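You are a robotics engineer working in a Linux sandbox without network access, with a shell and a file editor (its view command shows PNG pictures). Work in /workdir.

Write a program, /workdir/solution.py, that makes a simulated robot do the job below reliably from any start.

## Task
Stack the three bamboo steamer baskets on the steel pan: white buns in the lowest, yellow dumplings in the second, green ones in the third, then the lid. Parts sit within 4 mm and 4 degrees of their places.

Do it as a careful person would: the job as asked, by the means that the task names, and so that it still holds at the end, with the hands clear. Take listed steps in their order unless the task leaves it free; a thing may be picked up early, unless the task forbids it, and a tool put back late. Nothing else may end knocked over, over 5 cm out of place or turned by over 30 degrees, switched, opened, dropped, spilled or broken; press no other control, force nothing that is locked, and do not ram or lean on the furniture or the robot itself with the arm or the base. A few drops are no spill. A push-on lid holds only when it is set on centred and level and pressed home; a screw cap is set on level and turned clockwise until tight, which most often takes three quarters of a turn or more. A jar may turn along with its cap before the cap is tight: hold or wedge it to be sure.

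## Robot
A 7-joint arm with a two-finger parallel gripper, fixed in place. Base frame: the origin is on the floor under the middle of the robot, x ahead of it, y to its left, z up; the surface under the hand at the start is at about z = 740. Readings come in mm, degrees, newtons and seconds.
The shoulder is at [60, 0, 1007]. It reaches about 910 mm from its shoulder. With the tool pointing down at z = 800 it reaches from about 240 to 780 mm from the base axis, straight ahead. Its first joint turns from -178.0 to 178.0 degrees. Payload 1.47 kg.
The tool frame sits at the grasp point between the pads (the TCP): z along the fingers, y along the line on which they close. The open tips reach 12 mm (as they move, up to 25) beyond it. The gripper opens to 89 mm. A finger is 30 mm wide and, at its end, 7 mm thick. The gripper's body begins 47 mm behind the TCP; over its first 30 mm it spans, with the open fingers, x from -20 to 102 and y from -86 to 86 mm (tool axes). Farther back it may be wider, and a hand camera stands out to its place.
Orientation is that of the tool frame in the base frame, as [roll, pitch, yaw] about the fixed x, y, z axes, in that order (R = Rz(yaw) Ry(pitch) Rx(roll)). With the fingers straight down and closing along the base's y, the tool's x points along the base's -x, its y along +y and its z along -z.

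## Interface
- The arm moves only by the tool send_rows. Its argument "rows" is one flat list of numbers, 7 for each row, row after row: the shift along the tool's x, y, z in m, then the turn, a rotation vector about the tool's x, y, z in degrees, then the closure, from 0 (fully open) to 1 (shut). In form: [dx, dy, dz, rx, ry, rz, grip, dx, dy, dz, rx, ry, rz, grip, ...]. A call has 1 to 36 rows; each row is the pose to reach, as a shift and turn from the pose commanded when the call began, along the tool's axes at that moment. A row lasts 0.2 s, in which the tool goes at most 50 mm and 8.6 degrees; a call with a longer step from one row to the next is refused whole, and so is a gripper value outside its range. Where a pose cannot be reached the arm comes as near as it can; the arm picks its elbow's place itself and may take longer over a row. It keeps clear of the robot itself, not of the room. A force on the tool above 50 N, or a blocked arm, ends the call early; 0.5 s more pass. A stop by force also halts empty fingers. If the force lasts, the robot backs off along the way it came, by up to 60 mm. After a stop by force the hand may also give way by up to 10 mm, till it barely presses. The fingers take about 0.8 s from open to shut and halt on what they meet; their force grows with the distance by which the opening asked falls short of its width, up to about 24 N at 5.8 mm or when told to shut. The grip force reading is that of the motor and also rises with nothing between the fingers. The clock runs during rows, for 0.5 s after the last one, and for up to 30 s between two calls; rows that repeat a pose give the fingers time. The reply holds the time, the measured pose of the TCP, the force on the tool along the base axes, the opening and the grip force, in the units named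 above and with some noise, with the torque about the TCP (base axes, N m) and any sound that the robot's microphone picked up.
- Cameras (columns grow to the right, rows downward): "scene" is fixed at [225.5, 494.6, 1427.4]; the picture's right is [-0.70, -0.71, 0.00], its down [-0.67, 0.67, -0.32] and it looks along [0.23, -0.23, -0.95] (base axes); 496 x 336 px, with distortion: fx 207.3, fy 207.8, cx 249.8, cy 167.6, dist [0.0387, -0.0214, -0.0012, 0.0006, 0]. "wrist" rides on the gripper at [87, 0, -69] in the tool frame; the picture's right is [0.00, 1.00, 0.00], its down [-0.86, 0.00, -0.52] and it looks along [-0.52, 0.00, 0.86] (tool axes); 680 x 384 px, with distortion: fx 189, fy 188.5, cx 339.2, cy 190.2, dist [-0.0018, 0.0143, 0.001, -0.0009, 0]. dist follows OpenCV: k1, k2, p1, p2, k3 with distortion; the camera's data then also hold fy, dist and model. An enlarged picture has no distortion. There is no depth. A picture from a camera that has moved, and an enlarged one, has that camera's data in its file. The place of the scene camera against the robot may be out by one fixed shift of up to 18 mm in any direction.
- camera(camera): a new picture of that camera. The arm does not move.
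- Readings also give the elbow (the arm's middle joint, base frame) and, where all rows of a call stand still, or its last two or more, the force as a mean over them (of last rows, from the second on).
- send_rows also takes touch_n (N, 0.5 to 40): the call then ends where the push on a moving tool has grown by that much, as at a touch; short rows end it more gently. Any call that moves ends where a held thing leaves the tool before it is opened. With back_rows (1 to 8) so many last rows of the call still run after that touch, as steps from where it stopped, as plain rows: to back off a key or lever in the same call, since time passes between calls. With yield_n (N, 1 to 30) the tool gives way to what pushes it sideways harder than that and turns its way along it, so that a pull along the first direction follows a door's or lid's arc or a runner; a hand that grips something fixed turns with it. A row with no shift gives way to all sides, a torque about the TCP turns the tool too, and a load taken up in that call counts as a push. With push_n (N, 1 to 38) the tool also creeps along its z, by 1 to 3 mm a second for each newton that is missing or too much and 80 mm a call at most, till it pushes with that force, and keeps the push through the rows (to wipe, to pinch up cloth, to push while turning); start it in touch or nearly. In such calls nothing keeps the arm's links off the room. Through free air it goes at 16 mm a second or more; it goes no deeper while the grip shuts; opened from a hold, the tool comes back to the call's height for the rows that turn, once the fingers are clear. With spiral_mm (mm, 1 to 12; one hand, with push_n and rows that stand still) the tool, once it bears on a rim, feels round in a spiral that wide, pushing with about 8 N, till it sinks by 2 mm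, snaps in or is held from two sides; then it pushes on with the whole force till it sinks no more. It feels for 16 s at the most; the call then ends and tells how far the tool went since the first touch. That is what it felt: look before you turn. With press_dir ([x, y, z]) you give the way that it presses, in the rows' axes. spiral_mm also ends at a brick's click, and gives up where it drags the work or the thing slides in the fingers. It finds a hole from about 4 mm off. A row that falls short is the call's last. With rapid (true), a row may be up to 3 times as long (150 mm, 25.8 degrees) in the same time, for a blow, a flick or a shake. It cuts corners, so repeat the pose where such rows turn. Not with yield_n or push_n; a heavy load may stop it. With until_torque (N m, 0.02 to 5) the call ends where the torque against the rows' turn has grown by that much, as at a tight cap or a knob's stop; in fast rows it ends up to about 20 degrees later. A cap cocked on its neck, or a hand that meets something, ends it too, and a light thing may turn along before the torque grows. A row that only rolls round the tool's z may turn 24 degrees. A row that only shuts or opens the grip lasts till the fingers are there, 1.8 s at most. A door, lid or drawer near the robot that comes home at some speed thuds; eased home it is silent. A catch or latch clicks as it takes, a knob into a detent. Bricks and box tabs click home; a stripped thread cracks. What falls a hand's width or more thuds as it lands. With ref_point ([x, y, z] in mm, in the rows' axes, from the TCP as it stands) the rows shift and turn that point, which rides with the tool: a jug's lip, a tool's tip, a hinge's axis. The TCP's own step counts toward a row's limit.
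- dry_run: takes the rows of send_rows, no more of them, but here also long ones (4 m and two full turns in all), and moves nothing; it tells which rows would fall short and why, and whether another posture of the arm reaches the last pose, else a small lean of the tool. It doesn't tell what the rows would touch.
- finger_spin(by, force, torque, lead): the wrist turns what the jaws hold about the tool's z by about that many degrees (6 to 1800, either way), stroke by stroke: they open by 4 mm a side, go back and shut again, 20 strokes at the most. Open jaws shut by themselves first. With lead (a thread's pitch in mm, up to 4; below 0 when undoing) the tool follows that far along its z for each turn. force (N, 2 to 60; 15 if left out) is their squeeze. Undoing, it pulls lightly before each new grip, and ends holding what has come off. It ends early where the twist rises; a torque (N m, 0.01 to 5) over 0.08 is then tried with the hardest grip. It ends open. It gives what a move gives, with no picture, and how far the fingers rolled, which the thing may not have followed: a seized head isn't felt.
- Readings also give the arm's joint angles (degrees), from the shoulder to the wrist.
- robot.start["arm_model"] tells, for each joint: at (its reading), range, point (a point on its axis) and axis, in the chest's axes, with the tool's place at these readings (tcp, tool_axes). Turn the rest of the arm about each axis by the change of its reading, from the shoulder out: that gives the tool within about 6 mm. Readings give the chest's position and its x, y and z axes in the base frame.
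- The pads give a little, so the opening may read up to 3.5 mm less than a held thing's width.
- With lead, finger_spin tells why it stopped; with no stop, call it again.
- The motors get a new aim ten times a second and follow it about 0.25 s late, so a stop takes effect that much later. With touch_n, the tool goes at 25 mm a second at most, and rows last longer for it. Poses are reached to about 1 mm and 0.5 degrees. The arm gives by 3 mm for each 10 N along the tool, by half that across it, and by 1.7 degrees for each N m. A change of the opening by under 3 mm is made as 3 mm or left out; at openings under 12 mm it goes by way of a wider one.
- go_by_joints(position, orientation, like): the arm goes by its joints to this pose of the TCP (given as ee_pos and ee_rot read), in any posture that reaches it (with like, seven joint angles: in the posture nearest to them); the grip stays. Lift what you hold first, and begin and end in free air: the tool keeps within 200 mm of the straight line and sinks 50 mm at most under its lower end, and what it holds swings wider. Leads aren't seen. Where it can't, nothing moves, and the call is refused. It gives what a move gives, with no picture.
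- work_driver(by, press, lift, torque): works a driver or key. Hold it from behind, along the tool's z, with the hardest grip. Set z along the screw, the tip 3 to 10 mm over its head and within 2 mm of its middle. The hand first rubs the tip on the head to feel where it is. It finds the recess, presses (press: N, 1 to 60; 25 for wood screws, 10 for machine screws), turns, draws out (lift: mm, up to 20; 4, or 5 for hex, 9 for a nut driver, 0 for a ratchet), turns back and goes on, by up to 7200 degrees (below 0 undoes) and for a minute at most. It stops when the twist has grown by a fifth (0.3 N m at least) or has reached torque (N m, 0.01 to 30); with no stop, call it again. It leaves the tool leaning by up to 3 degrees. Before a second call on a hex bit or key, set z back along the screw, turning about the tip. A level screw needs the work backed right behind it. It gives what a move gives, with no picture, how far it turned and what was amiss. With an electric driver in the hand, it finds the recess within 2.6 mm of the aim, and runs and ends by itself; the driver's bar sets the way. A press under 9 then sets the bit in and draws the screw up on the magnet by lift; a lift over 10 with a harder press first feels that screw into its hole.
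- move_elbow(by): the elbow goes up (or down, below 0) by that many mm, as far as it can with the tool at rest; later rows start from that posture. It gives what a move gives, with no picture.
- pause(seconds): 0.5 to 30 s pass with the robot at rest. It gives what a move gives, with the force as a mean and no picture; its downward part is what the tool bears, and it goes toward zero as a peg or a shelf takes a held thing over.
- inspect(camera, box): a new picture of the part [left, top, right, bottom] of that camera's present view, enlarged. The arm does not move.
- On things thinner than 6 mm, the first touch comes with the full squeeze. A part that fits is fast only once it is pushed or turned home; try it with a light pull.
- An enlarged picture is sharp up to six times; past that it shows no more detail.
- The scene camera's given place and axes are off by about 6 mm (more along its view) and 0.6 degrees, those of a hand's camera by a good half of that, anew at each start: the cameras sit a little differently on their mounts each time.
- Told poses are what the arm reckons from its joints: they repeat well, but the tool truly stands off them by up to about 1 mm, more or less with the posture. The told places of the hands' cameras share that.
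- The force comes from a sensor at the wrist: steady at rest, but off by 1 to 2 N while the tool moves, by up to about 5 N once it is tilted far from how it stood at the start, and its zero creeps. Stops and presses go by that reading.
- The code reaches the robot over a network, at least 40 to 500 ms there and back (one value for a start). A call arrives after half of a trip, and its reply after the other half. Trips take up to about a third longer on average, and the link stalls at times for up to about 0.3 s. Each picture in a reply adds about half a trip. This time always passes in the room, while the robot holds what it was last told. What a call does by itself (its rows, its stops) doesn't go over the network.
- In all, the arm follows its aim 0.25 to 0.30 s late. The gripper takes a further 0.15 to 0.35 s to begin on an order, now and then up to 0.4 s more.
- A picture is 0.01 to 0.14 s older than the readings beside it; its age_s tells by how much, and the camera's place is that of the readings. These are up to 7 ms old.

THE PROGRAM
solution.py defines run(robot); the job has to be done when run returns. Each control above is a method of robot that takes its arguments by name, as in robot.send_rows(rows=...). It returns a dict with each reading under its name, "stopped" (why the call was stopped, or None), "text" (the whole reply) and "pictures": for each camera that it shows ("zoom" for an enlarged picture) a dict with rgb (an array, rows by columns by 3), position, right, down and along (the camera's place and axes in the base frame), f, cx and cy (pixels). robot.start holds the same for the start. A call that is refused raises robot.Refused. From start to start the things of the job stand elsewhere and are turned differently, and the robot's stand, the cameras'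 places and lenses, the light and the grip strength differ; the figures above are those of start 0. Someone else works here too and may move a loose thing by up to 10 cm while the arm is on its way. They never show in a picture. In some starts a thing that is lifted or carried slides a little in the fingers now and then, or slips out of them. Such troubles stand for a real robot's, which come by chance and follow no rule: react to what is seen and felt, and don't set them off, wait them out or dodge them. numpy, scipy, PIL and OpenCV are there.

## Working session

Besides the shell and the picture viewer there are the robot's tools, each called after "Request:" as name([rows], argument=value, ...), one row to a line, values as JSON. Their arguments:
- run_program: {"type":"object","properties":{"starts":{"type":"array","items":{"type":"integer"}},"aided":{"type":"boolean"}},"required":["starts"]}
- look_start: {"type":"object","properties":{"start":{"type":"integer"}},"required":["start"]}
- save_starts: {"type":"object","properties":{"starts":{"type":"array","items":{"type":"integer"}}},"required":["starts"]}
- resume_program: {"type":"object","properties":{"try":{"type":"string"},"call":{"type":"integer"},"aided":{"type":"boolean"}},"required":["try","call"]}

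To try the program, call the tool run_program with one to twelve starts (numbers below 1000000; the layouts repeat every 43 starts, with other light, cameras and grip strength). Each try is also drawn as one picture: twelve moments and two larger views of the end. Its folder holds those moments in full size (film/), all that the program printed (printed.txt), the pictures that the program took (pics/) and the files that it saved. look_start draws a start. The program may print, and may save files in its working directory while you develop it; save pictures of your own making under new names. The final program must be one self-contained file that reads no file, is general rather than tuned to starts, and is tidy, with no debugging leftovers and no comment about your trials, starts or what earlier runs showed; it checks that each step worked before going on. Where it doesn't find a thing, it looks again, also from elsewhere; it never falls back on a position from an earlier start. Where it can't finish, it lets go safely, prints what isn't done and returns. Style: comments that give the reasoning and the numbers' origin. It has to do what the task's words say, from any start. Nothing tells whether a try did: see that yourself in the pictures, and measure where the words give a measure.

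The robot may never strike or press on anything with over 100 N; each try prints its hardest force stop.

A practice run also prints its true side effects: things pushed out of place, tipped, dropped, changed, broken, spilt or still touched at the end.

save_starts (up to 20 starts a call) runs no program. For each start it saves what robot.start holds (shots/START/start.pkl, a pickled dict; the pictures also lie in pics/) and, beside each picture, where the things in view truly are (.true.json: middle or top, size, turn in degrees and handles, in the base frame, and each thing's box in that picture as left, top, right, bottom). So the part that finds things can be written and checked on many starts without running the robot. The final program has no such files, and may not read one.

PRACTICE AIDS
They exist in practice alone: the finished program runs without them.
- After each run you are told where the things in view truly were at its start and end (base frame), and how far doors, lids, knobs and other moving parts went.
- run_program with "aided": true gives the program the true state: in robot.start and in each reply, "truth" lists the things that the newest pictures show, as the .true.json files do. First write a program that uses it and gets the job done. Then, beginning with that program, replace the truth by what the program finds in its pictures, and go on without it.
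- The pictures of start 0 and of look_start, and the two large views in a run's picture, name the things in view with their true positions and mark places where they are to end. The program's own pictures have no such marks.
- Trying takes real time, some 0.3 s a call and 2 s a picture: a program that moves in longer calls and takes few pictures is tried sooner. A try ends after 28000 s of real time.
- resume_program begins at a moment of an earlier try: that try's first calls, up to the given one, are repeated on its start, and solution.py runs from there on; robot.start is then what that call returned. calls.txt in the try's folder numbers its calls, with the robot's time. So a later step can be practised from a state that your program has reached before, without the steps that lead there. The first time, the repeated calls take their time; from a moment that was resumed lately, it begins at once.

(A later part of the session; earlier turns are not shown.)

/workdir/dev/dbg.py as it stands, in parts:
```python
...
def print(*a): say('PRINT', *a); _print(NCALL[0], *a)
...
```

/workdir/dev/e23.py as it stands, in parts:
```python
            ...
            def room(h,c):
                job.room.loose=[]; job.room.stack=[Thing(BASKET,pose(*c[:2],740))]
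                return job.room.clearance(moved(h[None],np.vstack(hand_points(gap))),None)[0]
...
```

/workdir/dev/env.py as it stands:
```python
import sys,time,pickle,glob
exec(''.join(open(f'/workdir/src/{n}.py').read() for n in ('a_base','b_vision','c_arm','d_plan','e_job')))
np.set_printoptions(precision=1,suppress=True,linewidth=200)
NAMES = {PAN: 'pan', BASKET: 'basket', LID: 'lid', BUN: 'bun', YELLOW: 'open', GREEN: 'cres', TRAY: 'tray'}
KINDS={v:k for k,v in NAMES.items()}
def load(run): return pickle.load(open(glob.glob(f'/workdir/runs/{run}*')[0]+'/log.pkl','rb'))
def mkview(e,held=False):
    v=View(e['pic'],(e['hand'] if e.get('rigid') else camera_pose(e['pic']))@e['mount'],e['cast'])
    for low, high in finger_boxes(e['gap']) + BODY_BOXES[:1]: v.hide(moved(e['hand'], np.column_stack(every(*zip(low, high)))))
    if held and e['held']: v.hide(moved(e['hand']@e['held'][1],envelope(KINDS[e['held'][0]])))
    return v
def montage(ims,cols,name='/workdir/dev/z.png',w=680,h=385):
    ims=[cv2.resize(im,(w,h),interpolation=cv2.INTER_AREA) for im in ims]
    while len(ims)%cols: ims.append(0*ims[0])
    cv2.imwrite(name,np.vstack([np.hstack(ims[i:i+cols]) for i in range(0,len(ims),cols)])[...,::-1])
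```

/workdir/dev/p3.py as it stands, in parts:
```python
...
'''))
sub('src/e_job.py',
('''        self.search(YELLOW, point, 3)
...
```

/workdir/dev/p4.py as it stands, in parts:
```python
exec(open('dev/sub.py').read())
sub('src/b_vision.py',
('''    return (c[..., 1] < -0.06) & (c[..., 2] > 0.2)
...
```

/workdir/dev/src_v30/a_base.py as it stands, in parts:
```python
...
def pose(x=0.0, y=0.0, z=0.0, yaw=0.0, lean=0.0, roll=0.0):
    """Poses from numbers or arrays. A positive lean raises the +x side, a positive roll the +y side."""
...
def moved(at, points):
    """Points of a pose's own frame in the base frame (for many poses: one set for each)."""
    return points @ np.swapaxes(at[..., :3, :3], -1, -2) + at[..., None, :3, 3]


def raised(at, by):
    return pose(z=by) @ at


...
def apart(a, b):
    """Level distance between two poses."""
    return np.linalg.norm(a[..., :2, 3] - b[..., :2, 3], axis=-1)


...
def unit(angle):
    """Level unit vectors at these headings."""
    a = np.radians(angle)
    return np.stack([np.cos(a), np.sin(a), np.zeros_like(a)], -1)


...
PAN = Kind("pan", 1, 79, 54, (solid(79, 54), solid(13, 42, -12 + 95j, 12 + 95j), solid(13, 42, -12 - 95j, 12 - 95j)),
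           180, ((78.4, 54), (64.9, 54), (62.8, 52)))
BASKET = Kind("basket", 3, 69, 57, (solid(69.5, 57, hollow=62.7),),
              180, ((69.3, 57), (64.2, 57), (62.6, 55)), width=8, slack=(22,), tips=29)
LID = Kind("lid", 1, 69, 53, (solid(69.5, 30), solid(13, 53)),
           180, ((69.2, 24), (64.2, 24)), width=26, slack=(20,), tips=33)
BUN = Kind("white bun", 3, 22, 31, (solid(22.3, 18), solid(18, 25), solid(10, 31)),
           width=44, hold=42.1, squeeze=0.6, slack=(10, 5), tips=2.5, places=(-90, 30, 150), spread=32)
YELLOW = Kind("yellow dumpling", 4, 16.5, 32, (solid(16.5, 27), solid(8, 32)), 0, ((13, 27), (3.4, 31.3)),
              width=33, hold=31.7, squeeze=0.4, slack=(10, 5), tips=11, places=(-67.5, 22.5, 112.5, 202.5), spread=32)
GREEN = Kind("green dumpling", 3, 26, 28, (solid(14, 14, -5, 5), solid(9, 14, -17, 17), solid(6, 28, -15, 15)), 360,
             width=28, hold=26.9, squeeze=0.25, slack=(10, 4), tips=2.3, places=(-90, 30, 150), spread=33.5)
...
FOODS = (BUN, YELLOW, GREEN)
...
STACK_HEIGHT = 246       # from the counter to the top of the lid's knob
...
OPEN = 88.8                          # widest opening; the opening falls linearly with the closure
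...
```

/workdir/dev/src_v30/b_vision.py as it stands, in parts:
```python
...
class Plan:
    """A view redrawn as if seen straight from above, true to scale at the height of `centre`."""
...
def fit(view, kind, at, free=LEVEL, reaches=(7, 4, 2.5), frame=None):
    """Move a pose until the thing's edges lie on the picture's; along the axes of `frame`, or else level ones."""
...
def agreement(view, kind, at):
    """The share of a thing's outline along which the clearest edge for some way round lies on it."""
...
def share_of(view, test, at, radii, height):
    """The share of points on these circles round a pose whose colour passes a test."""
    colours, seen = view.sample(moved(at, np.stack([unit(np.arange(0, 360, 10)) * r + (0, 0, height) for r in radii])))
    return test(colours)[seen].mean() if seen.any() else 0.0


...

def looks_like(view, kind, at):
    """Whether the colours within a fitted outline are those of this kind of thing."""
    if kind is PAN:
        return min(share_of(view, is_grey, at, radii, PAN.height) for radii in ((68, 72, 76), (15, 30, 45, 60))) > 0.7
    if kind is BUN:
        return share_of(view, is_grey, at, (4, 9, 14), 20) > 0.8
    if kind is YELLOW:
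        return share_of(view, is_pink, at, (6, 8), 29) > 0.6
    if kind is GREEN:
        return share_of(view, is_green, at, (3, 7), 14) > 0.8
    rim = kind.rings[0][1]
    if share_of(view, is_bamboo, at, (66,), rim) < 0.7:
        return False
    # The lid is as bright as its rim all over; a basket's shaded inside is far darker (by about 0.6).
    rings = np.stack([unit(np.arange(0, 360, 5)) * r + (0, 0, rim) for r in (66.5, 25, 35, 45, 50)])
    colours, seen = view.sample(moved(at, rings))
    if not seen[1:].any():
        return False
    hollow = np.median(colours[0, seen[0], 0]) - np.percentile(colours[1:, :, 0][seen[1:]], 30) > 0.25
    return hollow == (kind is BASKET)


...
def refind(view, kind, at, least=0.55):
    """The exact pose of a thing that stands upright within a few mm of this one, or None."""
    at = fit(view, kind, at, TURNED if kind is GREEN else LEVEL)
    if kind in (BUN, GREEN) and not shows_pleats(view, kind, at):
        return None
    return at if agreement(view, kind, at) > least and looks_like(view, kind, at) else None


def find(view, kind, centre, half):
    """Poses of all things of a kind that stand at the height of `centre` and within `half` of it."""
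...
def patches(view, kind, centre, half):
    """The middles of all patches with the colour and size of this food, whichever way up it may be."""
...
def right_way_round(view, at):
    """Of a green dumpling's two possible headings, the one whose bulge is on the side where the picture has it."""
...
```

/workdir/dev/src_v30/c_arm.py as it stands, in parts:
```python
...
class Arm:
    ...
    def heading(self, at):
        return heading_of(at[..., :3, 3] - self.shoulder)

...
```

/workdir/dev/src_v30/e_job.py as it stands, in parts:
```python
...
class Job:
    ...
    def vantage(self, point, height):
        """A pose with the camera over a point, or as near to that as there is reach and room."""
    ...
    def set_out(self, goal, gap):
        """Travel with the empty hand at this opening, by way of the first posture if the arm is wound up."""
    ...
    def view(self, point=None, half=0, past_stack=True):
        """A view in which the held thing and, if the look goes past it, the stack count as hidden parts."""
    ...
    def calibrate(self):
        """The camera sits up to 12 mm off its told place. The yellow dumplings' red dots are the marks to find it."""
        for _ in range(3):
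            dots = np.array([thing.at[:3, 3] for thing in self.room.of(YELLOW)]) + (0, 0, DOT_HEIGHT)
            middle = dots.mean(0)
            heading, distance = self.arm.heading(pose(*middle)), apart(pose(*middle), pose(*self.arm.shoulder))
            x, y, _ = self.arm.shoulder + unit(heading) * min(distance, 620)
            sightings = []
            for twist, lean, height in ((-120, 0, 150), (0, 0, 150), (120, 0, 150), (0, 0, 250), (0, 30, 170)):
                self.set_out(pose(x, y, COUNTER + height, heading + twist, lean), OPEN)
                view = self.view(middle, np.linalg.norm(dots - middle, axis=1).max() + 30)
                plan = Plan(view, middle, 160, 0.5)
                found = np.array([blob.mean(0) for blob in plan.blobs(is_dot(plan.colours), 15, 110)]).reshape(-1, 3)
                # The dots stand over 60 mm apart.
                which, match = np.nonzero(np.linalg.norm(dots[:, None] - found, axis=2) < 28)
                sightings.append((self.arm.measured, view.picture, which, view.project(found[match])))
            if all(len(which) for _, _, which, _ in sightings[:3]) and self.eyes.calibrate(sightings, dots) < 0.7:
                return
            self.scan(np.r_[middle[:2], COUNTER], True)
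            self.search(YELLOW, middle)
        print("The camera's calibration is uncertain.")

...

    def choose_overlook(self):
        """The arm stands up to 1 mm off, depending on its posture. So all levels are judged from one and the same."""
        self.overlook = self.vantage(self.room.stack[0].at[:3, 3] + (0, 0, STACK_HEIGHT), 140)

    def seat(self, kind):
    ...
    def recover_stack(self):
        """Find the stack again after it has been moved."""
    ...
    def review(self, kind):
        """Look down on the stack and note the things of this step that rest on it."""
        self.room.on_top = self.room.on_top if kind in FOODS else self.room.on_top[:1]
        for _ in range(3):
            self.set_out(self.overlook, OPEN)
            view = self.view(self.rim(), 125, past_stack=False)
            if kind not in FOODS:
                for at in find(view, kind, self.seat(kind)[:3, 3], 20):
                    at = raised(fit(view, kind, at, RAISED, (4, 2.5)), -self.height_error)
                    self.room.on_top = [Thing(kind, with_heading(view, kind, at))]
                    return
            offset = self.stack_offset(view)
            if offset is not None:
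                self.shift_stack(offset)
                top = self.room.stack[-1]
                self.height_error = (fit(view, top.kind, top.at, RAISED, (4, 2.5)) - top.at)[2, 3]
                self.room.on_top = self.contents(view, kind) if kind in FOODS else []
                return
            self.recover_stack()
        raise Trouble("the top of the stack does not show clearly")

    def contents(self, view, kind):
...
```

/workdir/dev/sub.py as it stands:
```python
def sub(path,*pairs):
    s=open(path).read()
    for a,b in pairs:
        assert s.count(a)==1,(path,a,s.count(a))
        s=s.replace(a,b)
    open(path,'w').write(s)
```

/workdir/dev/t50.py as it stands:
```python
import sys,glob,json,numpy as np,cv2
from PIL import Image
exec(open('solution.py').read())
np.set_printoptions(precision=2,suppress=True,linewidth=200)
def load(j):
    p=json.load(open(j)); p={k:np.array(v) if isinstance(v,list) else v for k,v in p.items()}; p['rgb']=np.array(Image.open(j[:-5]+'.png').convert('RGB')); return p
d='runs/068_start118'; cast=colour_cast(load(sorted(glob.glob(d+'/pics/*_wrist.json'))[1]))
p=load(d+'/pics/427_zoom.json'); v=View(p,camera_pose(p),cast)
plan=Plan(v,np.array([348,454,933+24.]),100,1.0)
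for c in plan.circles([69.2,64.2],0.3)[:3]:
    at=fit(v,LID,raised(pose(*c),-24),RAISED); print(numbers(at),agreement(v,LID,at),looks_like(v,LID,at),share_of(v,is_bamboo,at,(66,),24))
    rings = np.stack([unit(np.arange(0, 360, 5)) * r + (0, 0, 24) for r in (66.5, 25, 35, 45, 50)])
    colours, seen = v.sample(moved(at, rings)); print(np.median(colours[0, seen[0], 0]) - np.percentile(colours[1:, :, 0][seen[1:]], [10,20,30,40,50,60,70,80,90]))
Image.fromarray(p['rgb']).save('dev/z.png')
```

```bash
cd /workdir && python3 - <<'E'
exec(open('dev/sub.py').read())
sub('src/b_vision.py',
('''    # The lid is as bright as its rim all over; a basket's shaded inside is far darker (by about 0.6).
''','''    # The lid is at most 0.24 darker than its rim, even in the hand's shadow; a basket's inside by 0.37 or more.
'''),
('''np.percentile(colours[1:, :, 0][seen[1:]], 30) > 0.25''','''np.percentile(colours[1:, :, 0][seen[1:]], 40) > 0.3'''))
sub('src/e_job.py',
('''    def choose_overlook(self):
        """The arm stands up to 1 mm off, depending on its posture. So all levels are judged from one and the same."""
        self.overlook = self.vantage(self.room.stack[0].at[:3, 3] + (0, 0, STACK_HEIGHT), 140)
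''','''    def choose_overlook(self, back=0):
        """The arm stands up to 1 mm off, depending on its posture. So all levels are judged from one and the same."""
        top = raised(self.room.stack[0].at, STACK_HEIGHT)
        self.overlook = self.vantage(top[:3, 3] - back * unit(self.arm.heading(top)), 140 + back)
'''),
('''        for _ in range(3):
            self.set_out(self.overlook, OPEN)
''','''        for attempt in range(5):
            self.set_out(self.overlook, OPEN)
'''),
('''                return
            self.recover_stack()
''','''                return
            # A shadow may have spoilt this view. Only if one from farther back fails too has the stack been moved.
            if attempt % 2:
                self.recover_stack()
            else:
                self.choose_overlook(back=30)
'''))
E
cat > dev/t54.py <<'E'
exec(open('dev/env.py').read())
from multiprocessing import Pool
import collections
def one(f):
    out=[]
    try: L=pickle.load(open(f,'rb'))
    except Exception: return out
    for e in L:
        if not isinstance(e,dict) or not e.get('truth') or not e.get('rigid') or 'who' not in e: continue
        w=[x for x in ('examine','check_hold','calibrate','notice_food','review','put','take','scan','fetch') if x in e['who']]
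        if not w or w[0] in ('examine','check_hold','calibrate','scan') or not e['args'] or e['args'][0] is None: continue
        w=w[0]; v=None; P=np.array(e['args'][0])
        for t in e['truth']:
            kind=next((k for n,k in (('steamer pan',PAN),('bamboo basket',BASKET),('steamer lid',LID),('pork bun',BUN),('open dum',YELLOW),('crescent',GREEN)) if n in t['name']),None)
            if kind is None or t['tilt']>3: continue
            c=np.array(t['centre'],float); d=np.linalg.norm(c[:2]-P[:2])
            if kind in FOODS:
                if not ((w=='review' and d<50 and 0<P[2]-c[2]<45) or (w=='take' and d<8) or (w=='notice_food' and d<170 and c[2]<770)): continue
                if w=='review' and any(np.linalg.norm(np.array(u['centre'])[:2]-P[:2])<20 and u['centre'][2]>P[2] for u in e['truth']): continue
            else:
                if d>8 or w=='notice_food' or any(np.linalg.norm(c[:2]-u['centre'][:2])<20 and u['centre'][2]>c[2]+25 for u in e['truth'] if not (e['held'] and NAMES[KINDS[e['held'][0]]] in u['name'] and u['centre'][2]>P[2]+20)): continue
                if w=='put' and abs(c[2]+kind.height/2-P[2])>8: continue
            v=v or mkview(e,True); at=pose(*c-(0,0,kind.height/2),t['yaw'])
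            at=right_way_round(v,at) if kind is GREEN else fit(v,kind,at)
            a=agreement(v,kind,at); pl=np.nan
            if kind is PAN: s=min(share_of(v, is_grey, at, radii, PAN.height) for radii in ((68, 72, 76), (15, 30, 45, 60)))
            elif kind is BUN: s=share_of(v, is_grey, at, (4, 9, 14), 20)
            elif kind is YELLOW: s=share_of(v, is_pink, at, (6, 8), 29)
            elif kind is GREEN: s=share_of(v, is_green, at, (3, 7), 14)
            else: s=share_of(v, is_bamboo, at, (66,), kind.rings[0][1])
            if kind in (BUN,GREEN):
                plan = Plan(v, at[:3, 3] + at[:3, 2] * (kind.height - 2), 14, 0.5)
                fine, coarse = (cv2.GaussianBlur(plan.colours[..., 0], (0, 0), blur / plan.step) for blur in (0.8, 2))
                pl=np.std((fine - coarse)[np.hypot(plan.x, plan.y) < 8])*100
            out.append((NAMES[kind],w,a,s,pl,f[5:-8],e['call']))
    return out
with Pool(8) as p: R=sum(p.map(one,[f for f in sorted(glob.glob('runs/*/log.pkl')) if f[5:8]>='040']),[])
pickle.dump(R,open('dev/marg.pkl','wb'))
np.set_printoptions(precision=2)
G=collections.defaultdict(list)
for r in R: G[r[:2]].append(r[2:5])
for k in sorted(G):
    x=np.array(G[k],float); print('%-7s%-12s%5d'%(*k,len(x)),'agree',np.percentile(x[:,0],[0,0.5,2,10]),'colour',np.percentile(x[:,1],[0,0.5,2,10]),*(['pleats',np.percentile(x[:,2],[0,0.5,2,10])] if np.isfinite(x[0,2]) else []))
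E
time python3 dev/t54.py 2>&1 | tail -30
```

```text
basket fetch         207 agree [0.98 0.99 1.   1.  ] colour [1. 1. 1. 1.]
basket put           834 agree [0.74 0.79 0.83 0.89] colour [0.83 0.88 0.9  1.  ]
basket review       1647 agree [0.93 0.95 0.97 0.99] colour [1. 1. 1. 1.]
basket take          206 agree [0.83 0.85 0.88 0.91] colour [0.69 0.76 0.82 1.  ]
bun    notice_food   826 agree [0.94 1.   1.   1.  ] colour [1. 1. 1. 1.] pleats [0.7  2.21 2.32 2.71]
bun    review       1008 agree [0.65 0.72 0.76 0.92] colour [0.95 0.97 0.99 1.  ] pleats [3.06 3.36 3.53 3.92]
bun    take          273 agree [0.92 0.93 0.96 0.99] colour [1. 1. 1. 1.] pleats [1.99 2.13 2.32 2.81]
cres   notice_food  2650 agree [0.74 1.   1.   1.  ] colour [1. 1. 1. 1.] pleats [3.38 3.74 4.13 5.14]
cres   review        620 agree [0.71 0.85 1.   1.  ] colour [1. 1. 1. 1.] pleats [6.69 6.8  7.13 7.71]
cres   take          192 agree [1. 1. 1. 1.] colour [1. 1. 1. 1.] pleats [4.49 4.52 4.73 5.37]
lid    fetch          57 agree [0.99 0.99 0.99 1.  ] colour [1. 1. 1. 1.]
lid    review         53 agree [0.95 0.95 0.95 0.97] colour [1. 1. 1. 1.]
lid    take           60 agree [0.92 0.93 0.96 0.99] colour [0.87 0.89 0.94 1.  ]
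open   notice_food  2525 agree [0.93 1.   1.   1.  ] colour [0.56 0.84 1.   1.  ]
open   review        904 agree [1. 1. 1. 1.] colour [1. 1. 1. 1.]
open   take          268 agree [0.93 0.96 0.99 1.  ] colour [1. 1. 1. 1.]
pan    fetch          80 agree [0.88 0.88 0.91 0.95] colour [1. 1. 1. 1.]
pan    put            82 agree [0.72 0.74 0.78 0.82] colour [0.68 0.7  0.78 0.88]
pan    review         85 agree [0.98 0.99 0.99 1.  ] colour [1. 1. 1. 1.]
real	3m20.160s
user	6m9.507s
sys	0m25.016s
```

```bash
cd /workdir && cat > dev/t55.py <<'E'
exec(open('dev/env.py').read())
R=pickle.load(open('dev/marg.pkl','rb'))
bad=sorted({(r[5],r[6],r[0]) for r in R if r[1]=='review' and r[0] in('bun','cres') and r[2]<0.8})
ims=[]
for run,call,k in bad:
    e=[e for e in load(run) if e['call']==call][0]; v=mkview(e); kind=KINDS[k]; P=np.array(e['args'][0]); seat=P-(0,0,46)
    f=[a for a in find(v,kind,seat,45) if apart(a,pose(*seat))<55]; ps=[p for p in patches(v,kind,seat,45) if np.linalg.norm((p-seat)[:2])<55]
    n=sum(k in t['name'] and np.linalg.norm(np.array(t['centre'])[:2]-P[:2])<55 for t in e['truth'])
    print(run,call,k,[round(r[2],2) for r in R if r[5]==run and r[6]==call and r[0]==k],'true',n,'find',len(f),'patches',len(ps))
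    if len(f)<n: ims.append(e['pic']['rgb'][:,130:-130])
if ims: montage(ims[:8],4,w=320,h=290)
E
python3 dev/t55.py
```

```text
053_start19 138 bun [np.float64(0.75), np.float64(0.96)] true 3 find 1 patches 3
058_start47 145 bun [np.float64(0.78), np.float64(0.99)] true 3 find 2 patches 3
062_start19 195 bun [np.float64(0.76), np.float64(0.99)] true 3 find 2 patches 3
062_start19 210 bun [np.float64(0.75), np.float64(0.99)] true 3 find 2 patches 3
062_start19 225 bun [np.float64(0.72), np.float64(0.99)] true 3 find 1 patches 3
062_start19 248 bun [np.float64(0.74), np.float64(0.99)] true 3 find 2 patches 3
062_start19 263 bun [np.float64(0.74), np.float64(0.99)] true 3 find 2 patches 3
062_start19 278 bun [np.float64(0.74), np.float64(0.97)] true 3 find 2 patches 3
062_start19 293 bun [np.float64(0.75), np.float64(0.99)] true 3 find 1 patches 3
062_start19 316 bun [np.float64(0.75), np.float64(0.99)] true 3 find 1 patches 3
062_start19 331 bun [np.float64(0.71), np.float64(0.99)] true 3 find 1 patches 3
062_start19 354 bun [np.float64(0.72), np.float64(0.97)] true 3 find 2 patches 3
062_start19 369 bun [np.float64(0.72), np.float64(0.99)] true 3 find 2 patches 3
062_start19 384 bun [np.float64(0.75), np.float64(0.97)] true 3 find 2 patches 3
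062_start19 399 bun [np.float64(0.72), np.float64(0.99)] true 3 find 1 patches 3
062_start19 447 bun [np.float64(0.74)] true 2 find 0 patches 2
062_start19 472 bun [np.float64(0.76)] true 2 find 1 patches 2
063_start53 479 cres [np.float64(0.71)] true 2 find 0 patches 1
063_start54 357 cres [np.float64(0.82), np.float64(0.76)] true 3 find 0 patches 1
063_start56 146 bun [np.float64(0.82), np.float64(0.74)] true 3 find 2 patches 2
063_start56 216 bun [np.float64(0.92), np.float64(0.76)] true 3 find 2 patches 3
063_start56 1094 bun [np.float64(0.97), np.float64(0.79)] true 3 find 2 patches 3
063_start56 1109 bun [np.float64(0.97), np.float64(0.78)] true 3 find 2 patches 3
063_start56 1128 bun [np.float64(0.96), np.float64(0.79)] true 3 find 2 patches 3
064_start56 130 bun [np.float64(0.86), np.float64(0.65)] true 3 find 2 patches 2
064_start56 161 bun [np.float64(0.68), np.float64(0.78)] true 3 find 1 patches 3
064_start56 217 bun [np.float64(0.76), np.float64(0.94)] true 2 find 2 patches 2
064_start56 263 bun [np.float64(0.76), np.float64(0.99)] true 2 find 2 patches 2
065_start19 223 bun [np.float64(0.94), np.float64(0.74)] true 3 find 3 patches 3
065_start19 241 bun [np.float64(1.0), np.float64(0.74)] true 3 find 3 patches 3
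065_start19 249 bun [np.float64(1.0), np.float64(0.76)] true 3 find 2 patches 3
065_start19 264 bun [np.float64(1.0), np.float64(0.74)] true 3 find 2 patches 3
065_start19 272 bun [np.float64(1.0), np.float64(0.79)] true 3 find 3 patches 3
065_start19 314 bun [np.float64(0.76)] true 2 find 2 patches 2
065_start19 320 bun [np.float64(0.78)] true 2 find 2 patches 2
```

```bash
cd /workdir && python3 - <<'E'
exec(open('dev/sub.py').read())
sub('src/b_vision.py',
('''def looks_like(view, kind, at):
    """Whether the colours within a fitted outline are those of this kind of thing."""
    if kind is PAN:
        return min(share_of(view, is_grey, at, radii, PAN.height) for radii in ((68, 72, 76), (15, 30, 45, 60))) > 0.7
''','''def looks_like(view, kind, at, least):
    """Whether the colours within a fitted outline are those of this kind; of a large thing, by at least this share."""
    if kind is PAN:
        return min(share_of(view, is_grey, at, radii, PAN.height) for radii in ((68, 72, 76), (15, 30, 45, 60))) > least
'''),
('''at, (66,), rim) < 0.7:''','''at, (66,), rim) < least:'''),
('''    """The exact pose of a thing that stands upright within a few mm of this one, or None."""''',
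 '''    """The exact pose of a thing that stands upright within a few mm of this one, or None.

    `least` is the share of it that has to match. Where it is expected, a match of just over half will do.
    """'''),
('''looks_like(view, kind, at) else None''','''looks_like(view, kind, at, least) else None'''))
E
sh dev/mk.sh final; awk 'length>120 {print FILENAME": "FNR": "length}' src/*.py; sed -i 's/looks_like(v,LID,at)/looks_like(v,LID,at,0.72)/' dev/t50.py; python3 dev/t50.py; python3 dev/fin.py 068
```

```text
1799 solution.py
[346.43 453.57 934.22   0.    -0.     0.  ] 0.9833333333333333 True 1.0
[ 0.49  0.36  0.25  0.17  0.1   0.05 -0.01 -0.05 -0.15]
068_start110 | call 158 n=3 1.1 1.7 1.8 | call 285 n=4 1.1 0.7 0.6 1.4 | call 374 n=3 1.4/0deg 1.3/0deg 0.4/-0deg
068_start111 | call 197 n=3 1.5 0.4 1.3 | call 322 n=4 0.5 0.4 0.9 1.3 | call 411 n=3 0.7/-0deg 1.9/-0deg 1.3/-0deg
068_start112 | call 181 n=3 1.0 0.2 0.2 | call 306 n=4 1.6 1.5 0.8 1.0 | call 395 n=3 1.3/0deg 1.1/0deg 1.1/0deg
068_start113 | call 167 n=3 1.7 1.1 1.2 | call 293 n=4 0.2 0.5 0.2 0.1 | call 443 n=3 0.2/1deg 1.3/0deg 1.0/-0deg
068_start114 | call 165 n=3 0.3 0.5 0.3 | call 284 n=4 0.9 0.7 1.3 0.6 | call 373 n=3 1.6/-0deg 1.2/1deg 1.0/-0deg
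068_start115 | call 169 n=3 1.0 1.5 1.0 | call 284 n=4 0.9 0.5 0.2 0.4 | call 374 n=3 1.2/0deg 1.7/1deg 0.8/1deg
068_start116 | call 189 n=3 1.3 2.0 0.5 | call 327 n=4 0.1 1.3 0.9 1.0 | call 423 n=3 0.9/1deg 0.2/1deg 1.0/0deg
068_start117 | call 165 n=3 1.4 1.4 0.9 | call 281 n=4 0.8 1.6 0.9 1.9 | call 370 n=3 0.2/0deg 1.4/0deg 1.0/1deg
068_start118 | call 205 n=3 0.7 1.1 0.5 | call 321 n=4 0.8 1.2 1.3 1.0 | call 411 n=3 1.5/1deg 0.8/2deg 2.4/1deg
068_start119 | call 222 n=3 0.9 0.9 1.4 | call 339 n=4 0.5 0.9 0.9 0.8 | call 435 n=3 0.4/-1deg 1.3/1deg 1.2/1deg
068_start120 | call 174 n=3 0.9 1.2 1.4 | call 297 n=4 0.2 0.9 0.6 0.5 | call 386 n=3 1.3/1deg 0.1/1deg 0.5/2deg
```

View /workdir/dev/z.png

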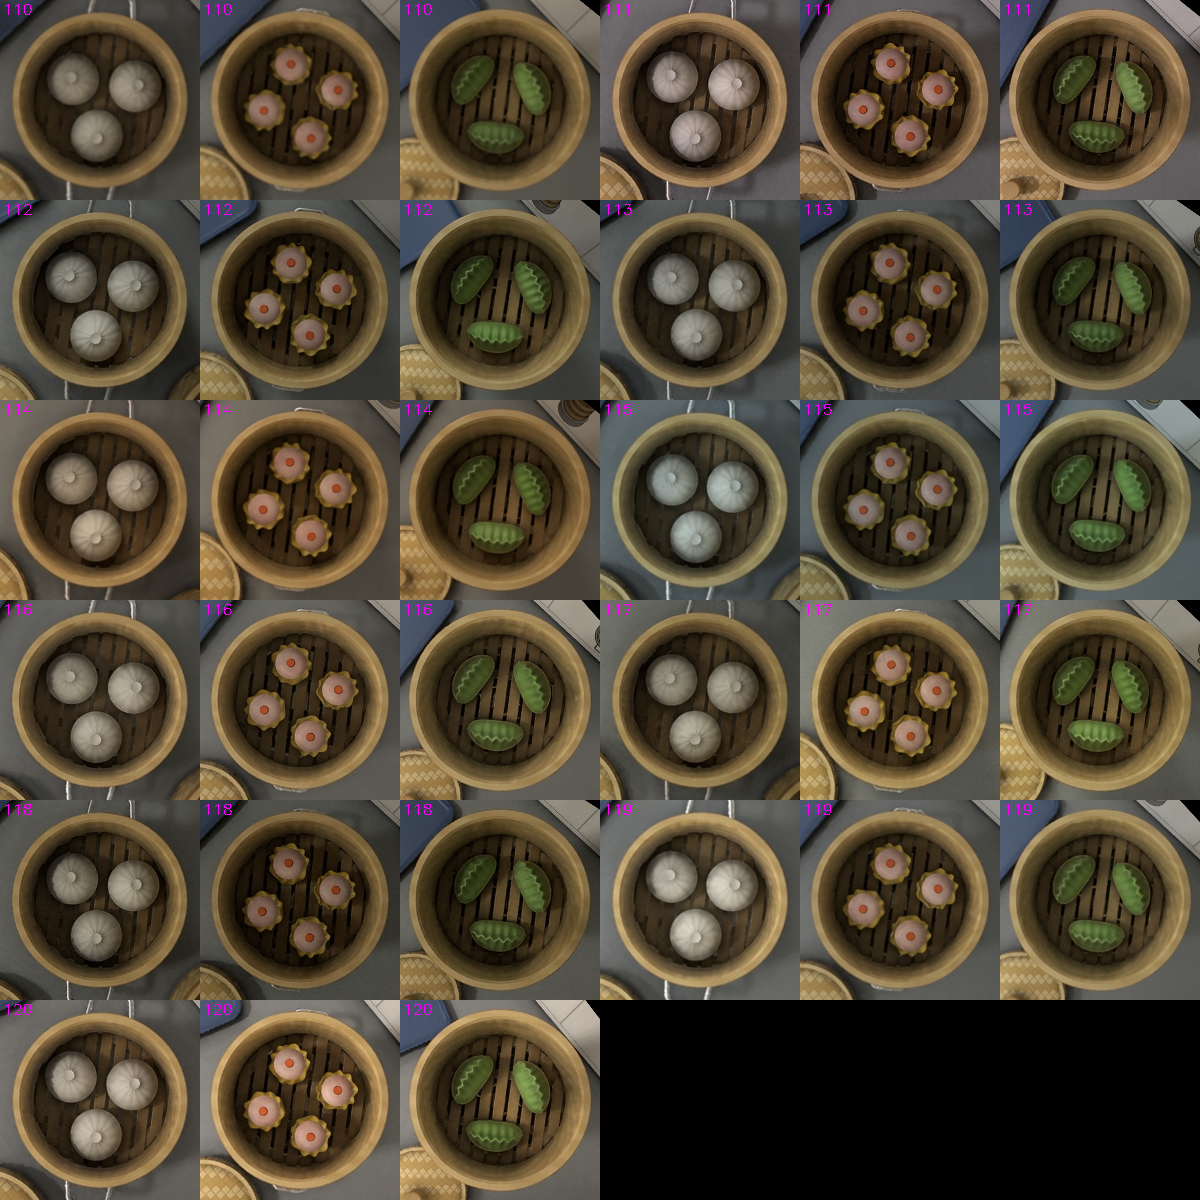

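Request:
run_program(starts=[121,122,123,124,125,126,127,128,129,130,131])

```text
start 121: the program ran to its end; ended at 671 s after 340 calls; force stops 0; side effects: none; picture: runs/069_start121/film.png
truly, at the start (base frame, mm): steel steamer pan middle [560.0, 383.0, 767.0], turned -7.0 degrees; bamboo basket middle [564.0, 139.0, 768.0], turned -45.0 degrees; pork bun middle [341.0, 597.0, 759.0], turned -49.0 degrees; pork bun middle [437.0, 518.0, 759.0], turned -37.0 degrees; pork bun middle [362.0, 524.0, 759.0], turned -25.0 degrees; bamboo basket middle [698.0, 252.0, 768.0], turned -20.0 degrees; open dumpling middle [290.0, 535.0, 760.0], turned -49.0 degrees; open dumpling middle [386.0, 456.0, 760.0], turned -37.0 degrees; open dumpling middle [247.0, 486.0, 760.0], turned -25.0 degrees; open dumpling middle [315.0, 467.0, 760.0], turned -13.0 degrees; bamboo basket middle [746.0, 97.0, 768.0], turned 8.0 degrees; crescent dumpling middle [332.0, 402.0, 758.0], turned -49.0 degrees; crescent dumpling middle [218.0, 420.0, 758.0], turned -37.0 degrees; crescent dumpling middle [282.0, 363.0, 758.0], turned -25.0 degrees; woven steamer lid middle [419.0, 259.0, 766.0], turned 138.0 degrees; red gift box right front ear middle [24.0, 614.0, 741.0], turned to -0.0 degrees (shut 90.0, open 0.0)
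truly, at the end (base frame, mm): steel steamer pan middle [560.0, 383.0, 767.0], turned -7.0 degrees; bamboo basket middle [560.0, 382.0, 912.0], turned -6.0 degrees; bamboo basket middle [561.0, 382.0, 863.0], turned -7.0 degrees; bamboo basket middle [559.0, 382.0, 814.0], turned -7.0 degrees; woven steamer lid middle [560.0, 383.0, 959.0], turned 173.0 degrees; dim sum leaflet middle [684.0, 593.0, 873.0], turned -45.0 degrees; blue dim sum tray middle [322.0, 476.0, 746.0], turned -39.0 degrees
truly, parts that move: red gift box right front ear turns from 90 (shut) to 0 (open) degrees: -0 at the start, -0 to -0 on the way, -0 at the end
Done: the steamer is stacked and closed.

start 122: the program ran to its end; ended at 787 s after 332 calls; force stops 0; side effects: none; picture: runs/069_start122/film.png
truly, at the start (base frame, mm): steel steamer pan middle [419.0, 454.0, 767.0], turned -7.0 degrees; bamboo basket middle [403.0, 198.0, 768.0], turned -47.0 degrees; pork bun middle [238.0, 665.0, 759.0], turned -70.0 degrees; pork bun middle [300.0, 557.0, 759.0], turned -58.0 degrees; pork bun middle [232.0, 590.0, 759.0], turned -46.0 degrees; bamboo basket middle [556.0, 323.0, 768.0], turned -20.0 degrees; open dumpling middle [169.0, 626.0, 760.0], turned -70.0 degrees; open dumpling middle [230.0, 518.0, 760.0], turned -58.0 degrees; open dumpling middle [111.0, 595.0, 760.0], turned -46.0 degrees; open dumpling middle [167.0, 553.0, 760.0], turned -34.0 degrees; bamboo basket middle [588.0, 150.0, 768.0], turned 5.0 degrees; crescent dumpling middle [160.0, 486.0, 758.0], turned -70.0 degrees; crescent dumpling middle [61.0, 544.0, 758.0], turned -58.0 degrees; crescent dumpling middle [99.0, 468.0, 758.0], turned -46.0 degrees; woven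 steamer lid middle [286.0, 317.0, 766.0], turned 134.0 degrees; red gift box right front ear middle [-117.0, 685.0, 741.0], turned to -0.0 degrees (shut 90.0, open 0.0)
truly, at the end (base frame, mm): steel steamer pan middle [419.0, 454.0, 767.0], turned -7.0 degrees; woven steamer lid middle [419.0, 456.0, 959.0], turned 173.0 degrees; dim sum leaflet middle [594.0, 605.0, 873.0], turned -47.0 degrees; blue dim sum tray middle [178.0, 559.0, 746.0], turned -60.0 degrees
truly, parts that move: red gift box right front ear turns from 90 (shut) to 0 (open) degrees: -0 at the start, -0 to -0 on the way, -0 at the end
Done: the steamer is stacked and closed.

start 123: the program ran to its end; ended at 785 s after 404 calls; force stops 0; side effects: none; picture: runs/069_start123/film.png
truly, at the start (base frame, mm): steel steamer pan middle [419.0, 454.0, 767.0], turned -7.0 degrees; bamboo basket middle [438.0, 184.0, 768.0], turned -53.0 degrees; pork bun middle [248.0, 664.0, 759.0], turned -65.0 degrees; pork bun middle [320.0, 563.0, 759.0], turned -53.0 degrees; pork bun middle [249.0, 589.0, 759.0], turned -41.0 degrees; bamboo basket middle [625.0, 319.0, 768.0], turned 45.0 degrees; open dumpling middle [183.0, 618.0, 760.0], turned -65.0 degrees; open dumpling middle [255.0, 517.0, 760.0], turned -53.0 degrees; open dumpling middle [129.0, 582.0, 760.0], turned -41.0 degrees; open dumpling middle [189.0, 546.0, 760.0], turned -29.0 degrees; bamboo basket middle [576.0, 51.0, 768.0], turned 15.0 degrees; crescent dumpling middle [188.0, 479.0, 758.0], turned -65.0 degrees; crescent dumpling middle [83.0, 527.0, 758.0], turned -53.0 degrees; crescent dumpling middle [129.0, 455.0, 758.0], turned -41.0 degrees; woven steamer lid middle [284.0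, 326.0, 766.0], turned 135.0 degrees; blue dim sum tray middle [199.0, 553.0, 746.0], turned -55.0 degrees
truly, at the end (base frame, mm): steel steamer pan middle [419.0, 454.0, 767.0], turned -7.0 degrees; bamboo basket middle [419.0, 455.0, 912.0], turned -8.0 degrees; bamboo basket middle [418.0, 455.0, 814.0], turned -8.0 degrees; bamboo basket middle [419.0, 455.0, 863.0], turned -9.0 degrees; woven steamer lid middle [419.0, 455.0, 959.0], turned 172.0 degrees; blue dim sum tray middle [198.0, 553.0, 746.0], turned -55.0 degrees; dim sum leaflet middle [583.0, 640.0, 873.0], turned -43.0 degrees
white bun: it did not show in the fingers; trying again
Done: the steamer is stacked and closed.

start 124: the program ran to its end; ended at 789 s after 372 calls; force stops 0; side effects: none; picture: runs/069_start124/film.png
truly, at the start (base frame, mm): steel steamer pan middle [383.0, 489.0, 767.0], turned -7.0 degrees; bamboo basket middle [374.0, 238.0, 768.0], turned -48.0 degrees; pork bun middle [157.0, 762.0, 759.0], turned -41.0 degrees; pork bun middle [263.0, 698.0, 759.0], turned -29.0 degrees; pork bun middle [188.0, 693.0, 759.0], turned -17.0 degrees; bamboo basket middle [521.0, 358.0, 768.0], turned -20.0 degrees; open dumpling middle [116.0, 694.0, 760.0], turned -41.0 degrees; open dumpling middle [222.0, 629.0, 760.0], turned -29.0 degrees; open dumpling middle [80.0, 639.0, 760.0], turned -17.0 degrees; open dumpling middle [150.0, 630.0, 760.0], turned -5.0 degrees; bamboo basket middle [550.0, 176.0, 768.0], turned 8.0 degrees; crescent dumpling middle [176.0, 568.0, 758.0], turned -41.0 degrees; crescent dumpling middle [61.0, 570.0, 758.0], turned -29.0 degrees; crescent dumpling middle [132.0, 523.0, 758.0], turned -17.0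 degrees; woven steamer lid middle [236.0, 363.0, 766.0], turned 140.0 degrees; dim sum leaflet middle [588.0, 649.0, 873.0], turned -46.0 degrees
truly, at the end (base frame, mm): steel steamer pan middle [383.0, 489.0, 767.0], turned -7.0 degrees; bamboo basket middle [385.0, 489.0, 912.0], turned -7.0 degrees; bamboo basket middle [383.0, 490.0, 814.0], turned -6.0 degrees; bamboo basket middle [384.0, 491.0, 863.0], turned -8.0 degrees; woven steamer lid middle [384.0, 490.0, 959.0], turned 173.0 degrees; dim sum leaflet middle [588.0, 649.0, 873.0], turned -46.0 degrees; blue dim sum tray middle [156.0, 640.0, 746.0], turned -31.0 degrees
basket: it is no longer where it was; trying again
Done: the steamer is stacked and closed.

start 125: the program ran to its end; ended at 724 s after 380 calls; force stops 0; side effects: none; picture: runs/069_start125/film.png
truly, at the start (base frame, mm): steel steamer pan middle [419.0, 454.0, 767.0], turned -7.0 degrees; bamboo basket middle [444.0, 179.0, 768.0], turned -49.0 degrees; pork bun middle [248.0, 710.0, 759.0], turned -51.0 degrees; pork bun middle [341.0, 628.0, 759.0], turned -39.0 degrees; pork bun middle [266.0, 637.0, 759.0], turned -27.0 degrees; bamboo basket middle [556.0, 323.0, 768.0], turned -20.0 degrees; open dumpling middle [195.0, 650.0, 760.0], turned -51.0 degrees; open dumpling middle [289.0, 568.0, 760.0], turned -39.0 degrees; open dumpling middle [151.0, 602.0, 760.0], turned -27.0 degrees; open dumpling middle [218.0, 581.0, 760.0], turned -15.0 degrees; bamboo basket middle [616.0, 86.0, 768.0], turned 22.0 degrees; crescent dumpling middle [233.0, 516.0, 758.0], turned -51.0 degrees; crescent dumpling middle [120.0, 538.0, 758.0], turned -39.0 degrees; crescent dumpling middle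 [181.0, 479.0, 758.0], turned -27.0 degrees; woven steamer lid middle [284.0, 328.0, 766.0], turned 131.0 degrees
truly, at the end (base frame, mm): steel steamer pan middle [419.0, 454.0, 767.0], turned -7.0 degrees; bamboo basket middle [418.0, 456.0, 912.0], turned -8.0 degrees; bamboo basket middle [419.0, 455.0, 814.0], turned -7.0 degrees; bamboo basket middle [419.0, 456.0, 863.0], turned -7.0 degrees; woven steamer lid middle [418.0, 455.0, 959.0], turned 172.0 degrees; dim sum leaflet middle [558.0, 663.0, 873.0], turned -47.0 degrees; blue dim sum tray middle [226.0, 590.0, 746.0], turned -41.0 degrees
Done: the steamer is stacked and closed.

start 126: the program ran to its end; ended at 846 s after 392 calls; force stops 0; side effects: none; picture: runs/069_start126/film.png
truly, at the start (base frame, mm): steel steamer pan middle [454.0, 348.0, 767.0], turned -7.0 degrees; bamboo basket middle [443.0, 84.0, 768.0], turned -49.0 degrees; pork bun middle [245.0, 584.0, 759.0], turned -39.0 degrees; pork bun middle [354.0, 524.0, 759.0], turned -27.0 degrees; pork bun middle [279.0, 517.0, 759.0], turned -15.0 degrees; bamboo basket middle [592.0, 217.0, 768.0], turned -20.0 degrees; open dumpling middle [207.0, 514.0, 760.0], turned -39.0 degrees; open dumpling middle [315.0, 454.0, 760.0], turned -27.0 degrees; open dumpling middle [173.0, 458.0, 760.0], turned -15.0 degrees; open dumpling middle [243.0, 452.0, 760.0], turned -3.0 degrees; bamboo basket middle [704.0, 40.0, 768.0], turned -34.0 degrees; crescent dumpling middle [272.0, 391.0, 758.0], turned -39.0 degrees; crescent dumpling middle [156.0, 388.0, 758.0], turned -27.0 degrees; crescent dumpling middle [229.0, 344.0, 758.0], turned -15.0 degrees; woven steamer lid middle [316.0, 213.0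, 766.0], turned 133.0 degrees; red gift box right inner wall middle [25.0, 591.0, 741.0], turned to 0.0 degrees (shut 90.0, open 0.0)
truly, at the end (base frame, mm): steel steamer pan middle [454.0, 348.0, 767.0], turned -7.0 degrees; bamboo basket middle [454.0, 347.0, 912.0], turned -8.0 degrees; bamboo basket middle [455.0, 348.0, 863.0], turned -7.0 degrees; bamboo basket middle [453.0, 348.0, 814.0], turned -6.0 degrees; woven steamer lid middle [454.0, 348.0, 959.0], turned 172.0 degrees; blue dim sum tray middle [249.0, 462.0, 746.0], turned -29.0 degrees; dim sum leaflet middle [565.0, 563.0, 873.0], turned -44.0 degrees
truly, parts that move: red gift box right inner wall turns from 90 (shut) to 0 (open) degrees: 0 at the start, 0 to 0 on the way, 0 at the end
Done: the steamer is stacked and closed.

start 127: the program ran to its end; ended at 731 s after 355 calls; force stops 0; side effects: none; picture: runs/069_start127/film.png
truly, at the start (base frame, mm): steel steamer pan middle [525.0, 419.0, 767.0], turned -7.0 degrees; bamboo basket middle [528.0, 175.0, 768.0], turned -45.0 degrees; pork bun middle [368.0, 662.0, 759.0], turned -66.0 degrees; pork bun middle [438.0, 559.0, 759.0], turned -54.0 degrees; pork bun middle [368.0, 587.0, 759.0], turned -42.0 degrees; bamboo basket middle [663.0, 288.0, 768.0], turned -20.0 degrees; open dumpling middle [302.0, 617.0, 760.0], turned -66.0 degrees; open dumpling middle [372.0, 514.0, 760.0], turned -54.0 degrees; open dumpling middle [247.0, 582.0, 760.0], turned -42.0 degrees; open dumpling middle [306.0, 545.0, 760.0], turned -30.0 degrees; bamboo basket middle [702.0, 103.0, 768.0], turned 6.0 degrees; crescent dumpling middle [305.0, 478.0, 758.0], turned -66.0 degrees; crescent dumpling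 middle [201.0, 528.0, 758.0], turned -54.0 degrees; crescent dumpling middle [245.0, 455.0, 758.0], turned -42.0 degrees; woven steamer lid middle [385.0, 297.0, 766.0], turned 128.0 degrees; blue dim sum tray middle [316.0, 552.0, 746.0], turned -56.0 degrees
truly, at the end (base frame, mm): steel steamer pan middle [525.0, 419.0, 767.0], turned -7.0 degrees; bamboo basket middle [524.0, 420.0, 912.0], turned -8.0 degrees; bamboo basket middle [525.0, 419.0, 814.0], turned -7.0 degrees; bamboo basket middle [524.0, 419.0, 863.0], turned -9.0 degrees; woven steamer lid middle [524.0, 420.0, 959.0], turned 172.0 degrees; dim sum leaflet middle [685.0, 606.0, 873.0], turned -41.0 degrees; blue dim sum tray middle [316.0, 552.0, 746.0], turned -56.0 degrees
Done: the steamer is stacked and closed.

start 128: the program ran to its end; ended at 836 s after 379 calls; force stops 0; side effects: none; picture: runs/069_start128/film.png
truly, at the start (base frame, mm): steel steamer pan middle [489.0, 383.0, 767.0], turned -7.0 degrees; bamboo basket middle [493.0, 139.0, 768.0], turned -45.0 degrees; pork bun middle [327.0, 609.0, 759.0], turned -67.0 degrees; pork bun middle [395.0, 505.0, 759.0], turned -55.0 degrees; pork bun middle [325.0, 533.0, 759.0], turned -43.0 degrees; bamboo basket middle [627.0, 252.0, 768.0], turned -20.0 degrees; open dumpling middle [260.0, 565.0, 760.0], turned -67.0 degrees; open dumpling middle [328.0, 461.0, 760.0], turned -55.0 degrees; open dumpling middle [205.0, 531.0, 760.0], turned -43.0 degrees; open dumpling middle [263.0, 493.0, 760.0], turned -31.0 degrees; bamboo basket middle [665.0, 85.0, 768.0], turned 9.0 degrees; crescent dumpling middle [261.0, 425.0, 758.0], turned -67.0 degrees; crescent dumpling middle [158.0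, 477.0, 758.0], turned -55.0 degrees; crescent dumpling middle [201.0, 403.0, 758.0], turned -43.0 degrees; woven steamer lid middle [365.0, 244.0, 766.0], turned 134.0 degrees; blue dim sum tray middle [274.0, 499.0, 746.0], turned -57.0 degrees
truly, at the end (base frame, mm): steel steamer pan middle [489.0, 383.0, 767.0], turned -7.0 degrees; bamboo basket middle [490.0, 384.0, 912.0], turned -7.0 degrees; bamboo basket middle [490.0, 383.0, 814.0], turned -7.0 degrees; bamboo basket middle [489.0, 384.0, 863.0], turned -8.0 degrees; woven steamer lid middle [490.0, 384.0, 959.0], turned 172.0 degrees; blue dim sum tray middle [273.0, 499.0, 746.0], turned -57.0 degrees; dim sum leaflet middle [724.0, 483.0, 873.0], turned -44.0 degrees
Done: the steamer is stacked and closed.

start 129: the program ran to its end; ended at 702 s after 360 calls; force stops 0; side effects: none; picture: runs/069_start129/film.png
truly, at the start (base frame, mm): steel steamer pan middle [489.0, 454.0, 767.0], turned -7.0 degrees; bamboo basket middle [493.0, 199.0, 768.0], turned -44.0 degrees; pork bun middle [278.0, 696.0, 759.0], turned -47.0 degrees; pork bun middle [377.0, 622.0, 759.0], turned -35.0 degrees; pork bun middle [302.0, 625.0, 759.0], turned -23.0 degrees; bamboo basket middle [642.0, 318.0, 768.0], turned -29.0 degrees; open dumpling middle [230.0, 632.0, 760.0], turned -47.0 degrees; open dumpling middle [329.0, 558.0, 760.0], turned -35.0 degrees; open dumpling middle [189.0, 581.0, 760.0], turned -23.0 degrees; open dumpling middle [258.0, 566.0, 760.0], turned -11.0 degrees; bamboo basket middle [722.0, 122.0, 768.0], turned 121.0 degrees; crescent dumpling middle [278.0, 501.0, 758.0], turned -47.0 degrees; crescent dumpling middle [163.0, 515.0,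 758.0], turned -35.0 degrees; crescent dumpling middle [229.0, 460.0, 758.0], turned -23.0 degrees; woven steamer lid middle [359.0, 311.0, 766.0], turned 131.0 degrees
truly, at the end (base frame, mm): steel steamer pan middle [489.0, 454.0, 767.0], turned -7.0 degrees; bamboo basket middle [489.0, 455.0, 912.0], turned -7.0 degrees; bamboo basket middle [489.0, 455.0, 863.0], turned -6.0 degrees; bamboo basket middle [490.0, 454.0, 814.0], turned 173.0 degrees; woven steamer lid middle [489.0, 455.0, 959.0], turned 173.0 degrees; dim sum leaflet middle [684.0, 600.0, 873.0], turned -43.0 degrees; blue dim sum tray middle [265.0, 575.0, 746.0], turned -37.0 degrees
Done: the steamer is stacked and closed.

start 130: the program ran to its end; ended at 791 s after 398 calls; force stops 0; side effects: none; picture: runs/069_start130/film.png
truly, at the start (base frame, mm): steel steamer pan middle [489.0, 525.0, 767.0], turned -7.0 degrees; bamboo basket middle [468.0, 276.0, 768.0], turned -43.0 degrees; pork bun middle [284.0, 731.0, 759.0], turned -57.0 degrees; pork bun middle [368.0, 640.0, 759.0], turned -45.0 degrees; pork bun middle [294.0, 656.0, 759.0], turned -33.0 degrees; bamboo basket middle [615.0, 394.0, 768.0], turned -41.0 degrees; open dumpling middle [225.0, 676.0, 760.0], turned -57.0 degrees; open dumpling middle [309.0, 585.0, 760.0], turned -45.0 degrees; open dumpling middle [176.0, 634.0, 760.0], turned -33.0 degrees; open dumpling middle [240.0, 606.0, 760.0], turned -21.0 degrees; bamboo basket middle [659.0, 221.0, 768.0], turned 5.0 degrees; crescent dumpling middle [248.0, 539.0, 758.0], turned -57.0 degrees; crescent dumpling middle [138.0, 573.0, 758.0], turned -45.0 degrees; crescent dumpling middle [193.0, 507.0, 758.0], turned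 -33.0 degrees; woven steamer lid middle [355.0, 396.0, 766.0], turned 141.0 degrees; blue dim sum tray middle [249.0, 614.0, 746.0], turned -47.0 degrees
truly, at the end (base frame, mm): steel steamer pan middle [489.0, 525.0, 767.0], turned -7.0 degrees; bamboo basket middle [489.0, 525.0, 912.0], turned -7.0 degrees; bamboo basket middle [489.0, 525.0, 814.0], turned -7.0 degrees; bamboo basket middle [490.0, 525.0, 863.0], turned -7.0 degrees; woven steamer lid middle [490.0, 525.0, 959.0], turned 172.0 degrees; dim sum leaflet middle [692.0, 685.0, 873.0], turned -46.0 degrees; blue dim sum tray middle [249.0, 614.0, 746.0], turned -47.0 degrees
Done: the steamer is stacked and closed.

start 131: the program ran to its end; ended at 742 s after 387 calls; force stops 0; side effects: none; picture: runs/069_start131/film.png
truly, at the start (base frame, mm): steel steamer pan middle [454.0, 419.0, 767.0], turned -7.0 degrees; bamboo basket middle [457.0, 175.0, 768.0], turned -45.0 degrees; pork bun middle [239.0, 683.0, 759.0], turned -42.0 degrees; pork bun middle [344.0, 618.0, 759.0], turned -30.0 degrees; pork bun middle [269.0, 614.0, 759.0], turned -18.0 degrees; bamboo basket middle [592.0, 288.0, 768.0], turned -20.0 degrees; open dumpling middle [197.0, 615.0, 760.0], turned -42.0 degrees; open dumpling middle [302.0, 550.0, 760.0], turned -30.0 degrees; open dumpling middle [161.0, 561.0, 760.0], turned -18.0 degrees; open dumpling middle [230.0, 551.0, 760.0], turned -6.0 degrees; bamboo basket middle [637.0, 116.0, 768.0], turned 10.0 degrees; crescent dumpling middle [256.0, 489.0, 758.0], turned -42.0 degrees; crescent dumpling middle [141.0, 492.0, 758.0], turned -30.0 degrees; crescent dumpling middle [211.0, 444.0, 758.0], turned -18.0 degrees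; woven steamer lid middle [316.0, 300.0, 766.0], turned 135.0 degrees; blue dim sum tray middle [236.0, 561.0, 746.0], turned -32.0 degrees
truly, at the end (base frame, mm): steel steamer pan middle [454.0, 419.0, 767.0], turned -7.0 degrees; bamboo basket middle [454.0, 419.0, 912.0], turned -9.0 degrees; bamboo basket middle [454.0, 419.0, 814.0], turned -8.0 degrees; bamboo basket middle [455.0, 419.0, 863.0], turned -8.0 degrees; woven steamer lid middle [455.0, 419.0, 959.0], turned 172.0 degrees; dim sum leaflet middle [608.0, 615.0, 873.0], turned -48.0 degrees; blue dim sum tray middle [236.0, 561.0, 746.0], turned -32.0 degrees
Done: the steamer is stacked and closed.
```

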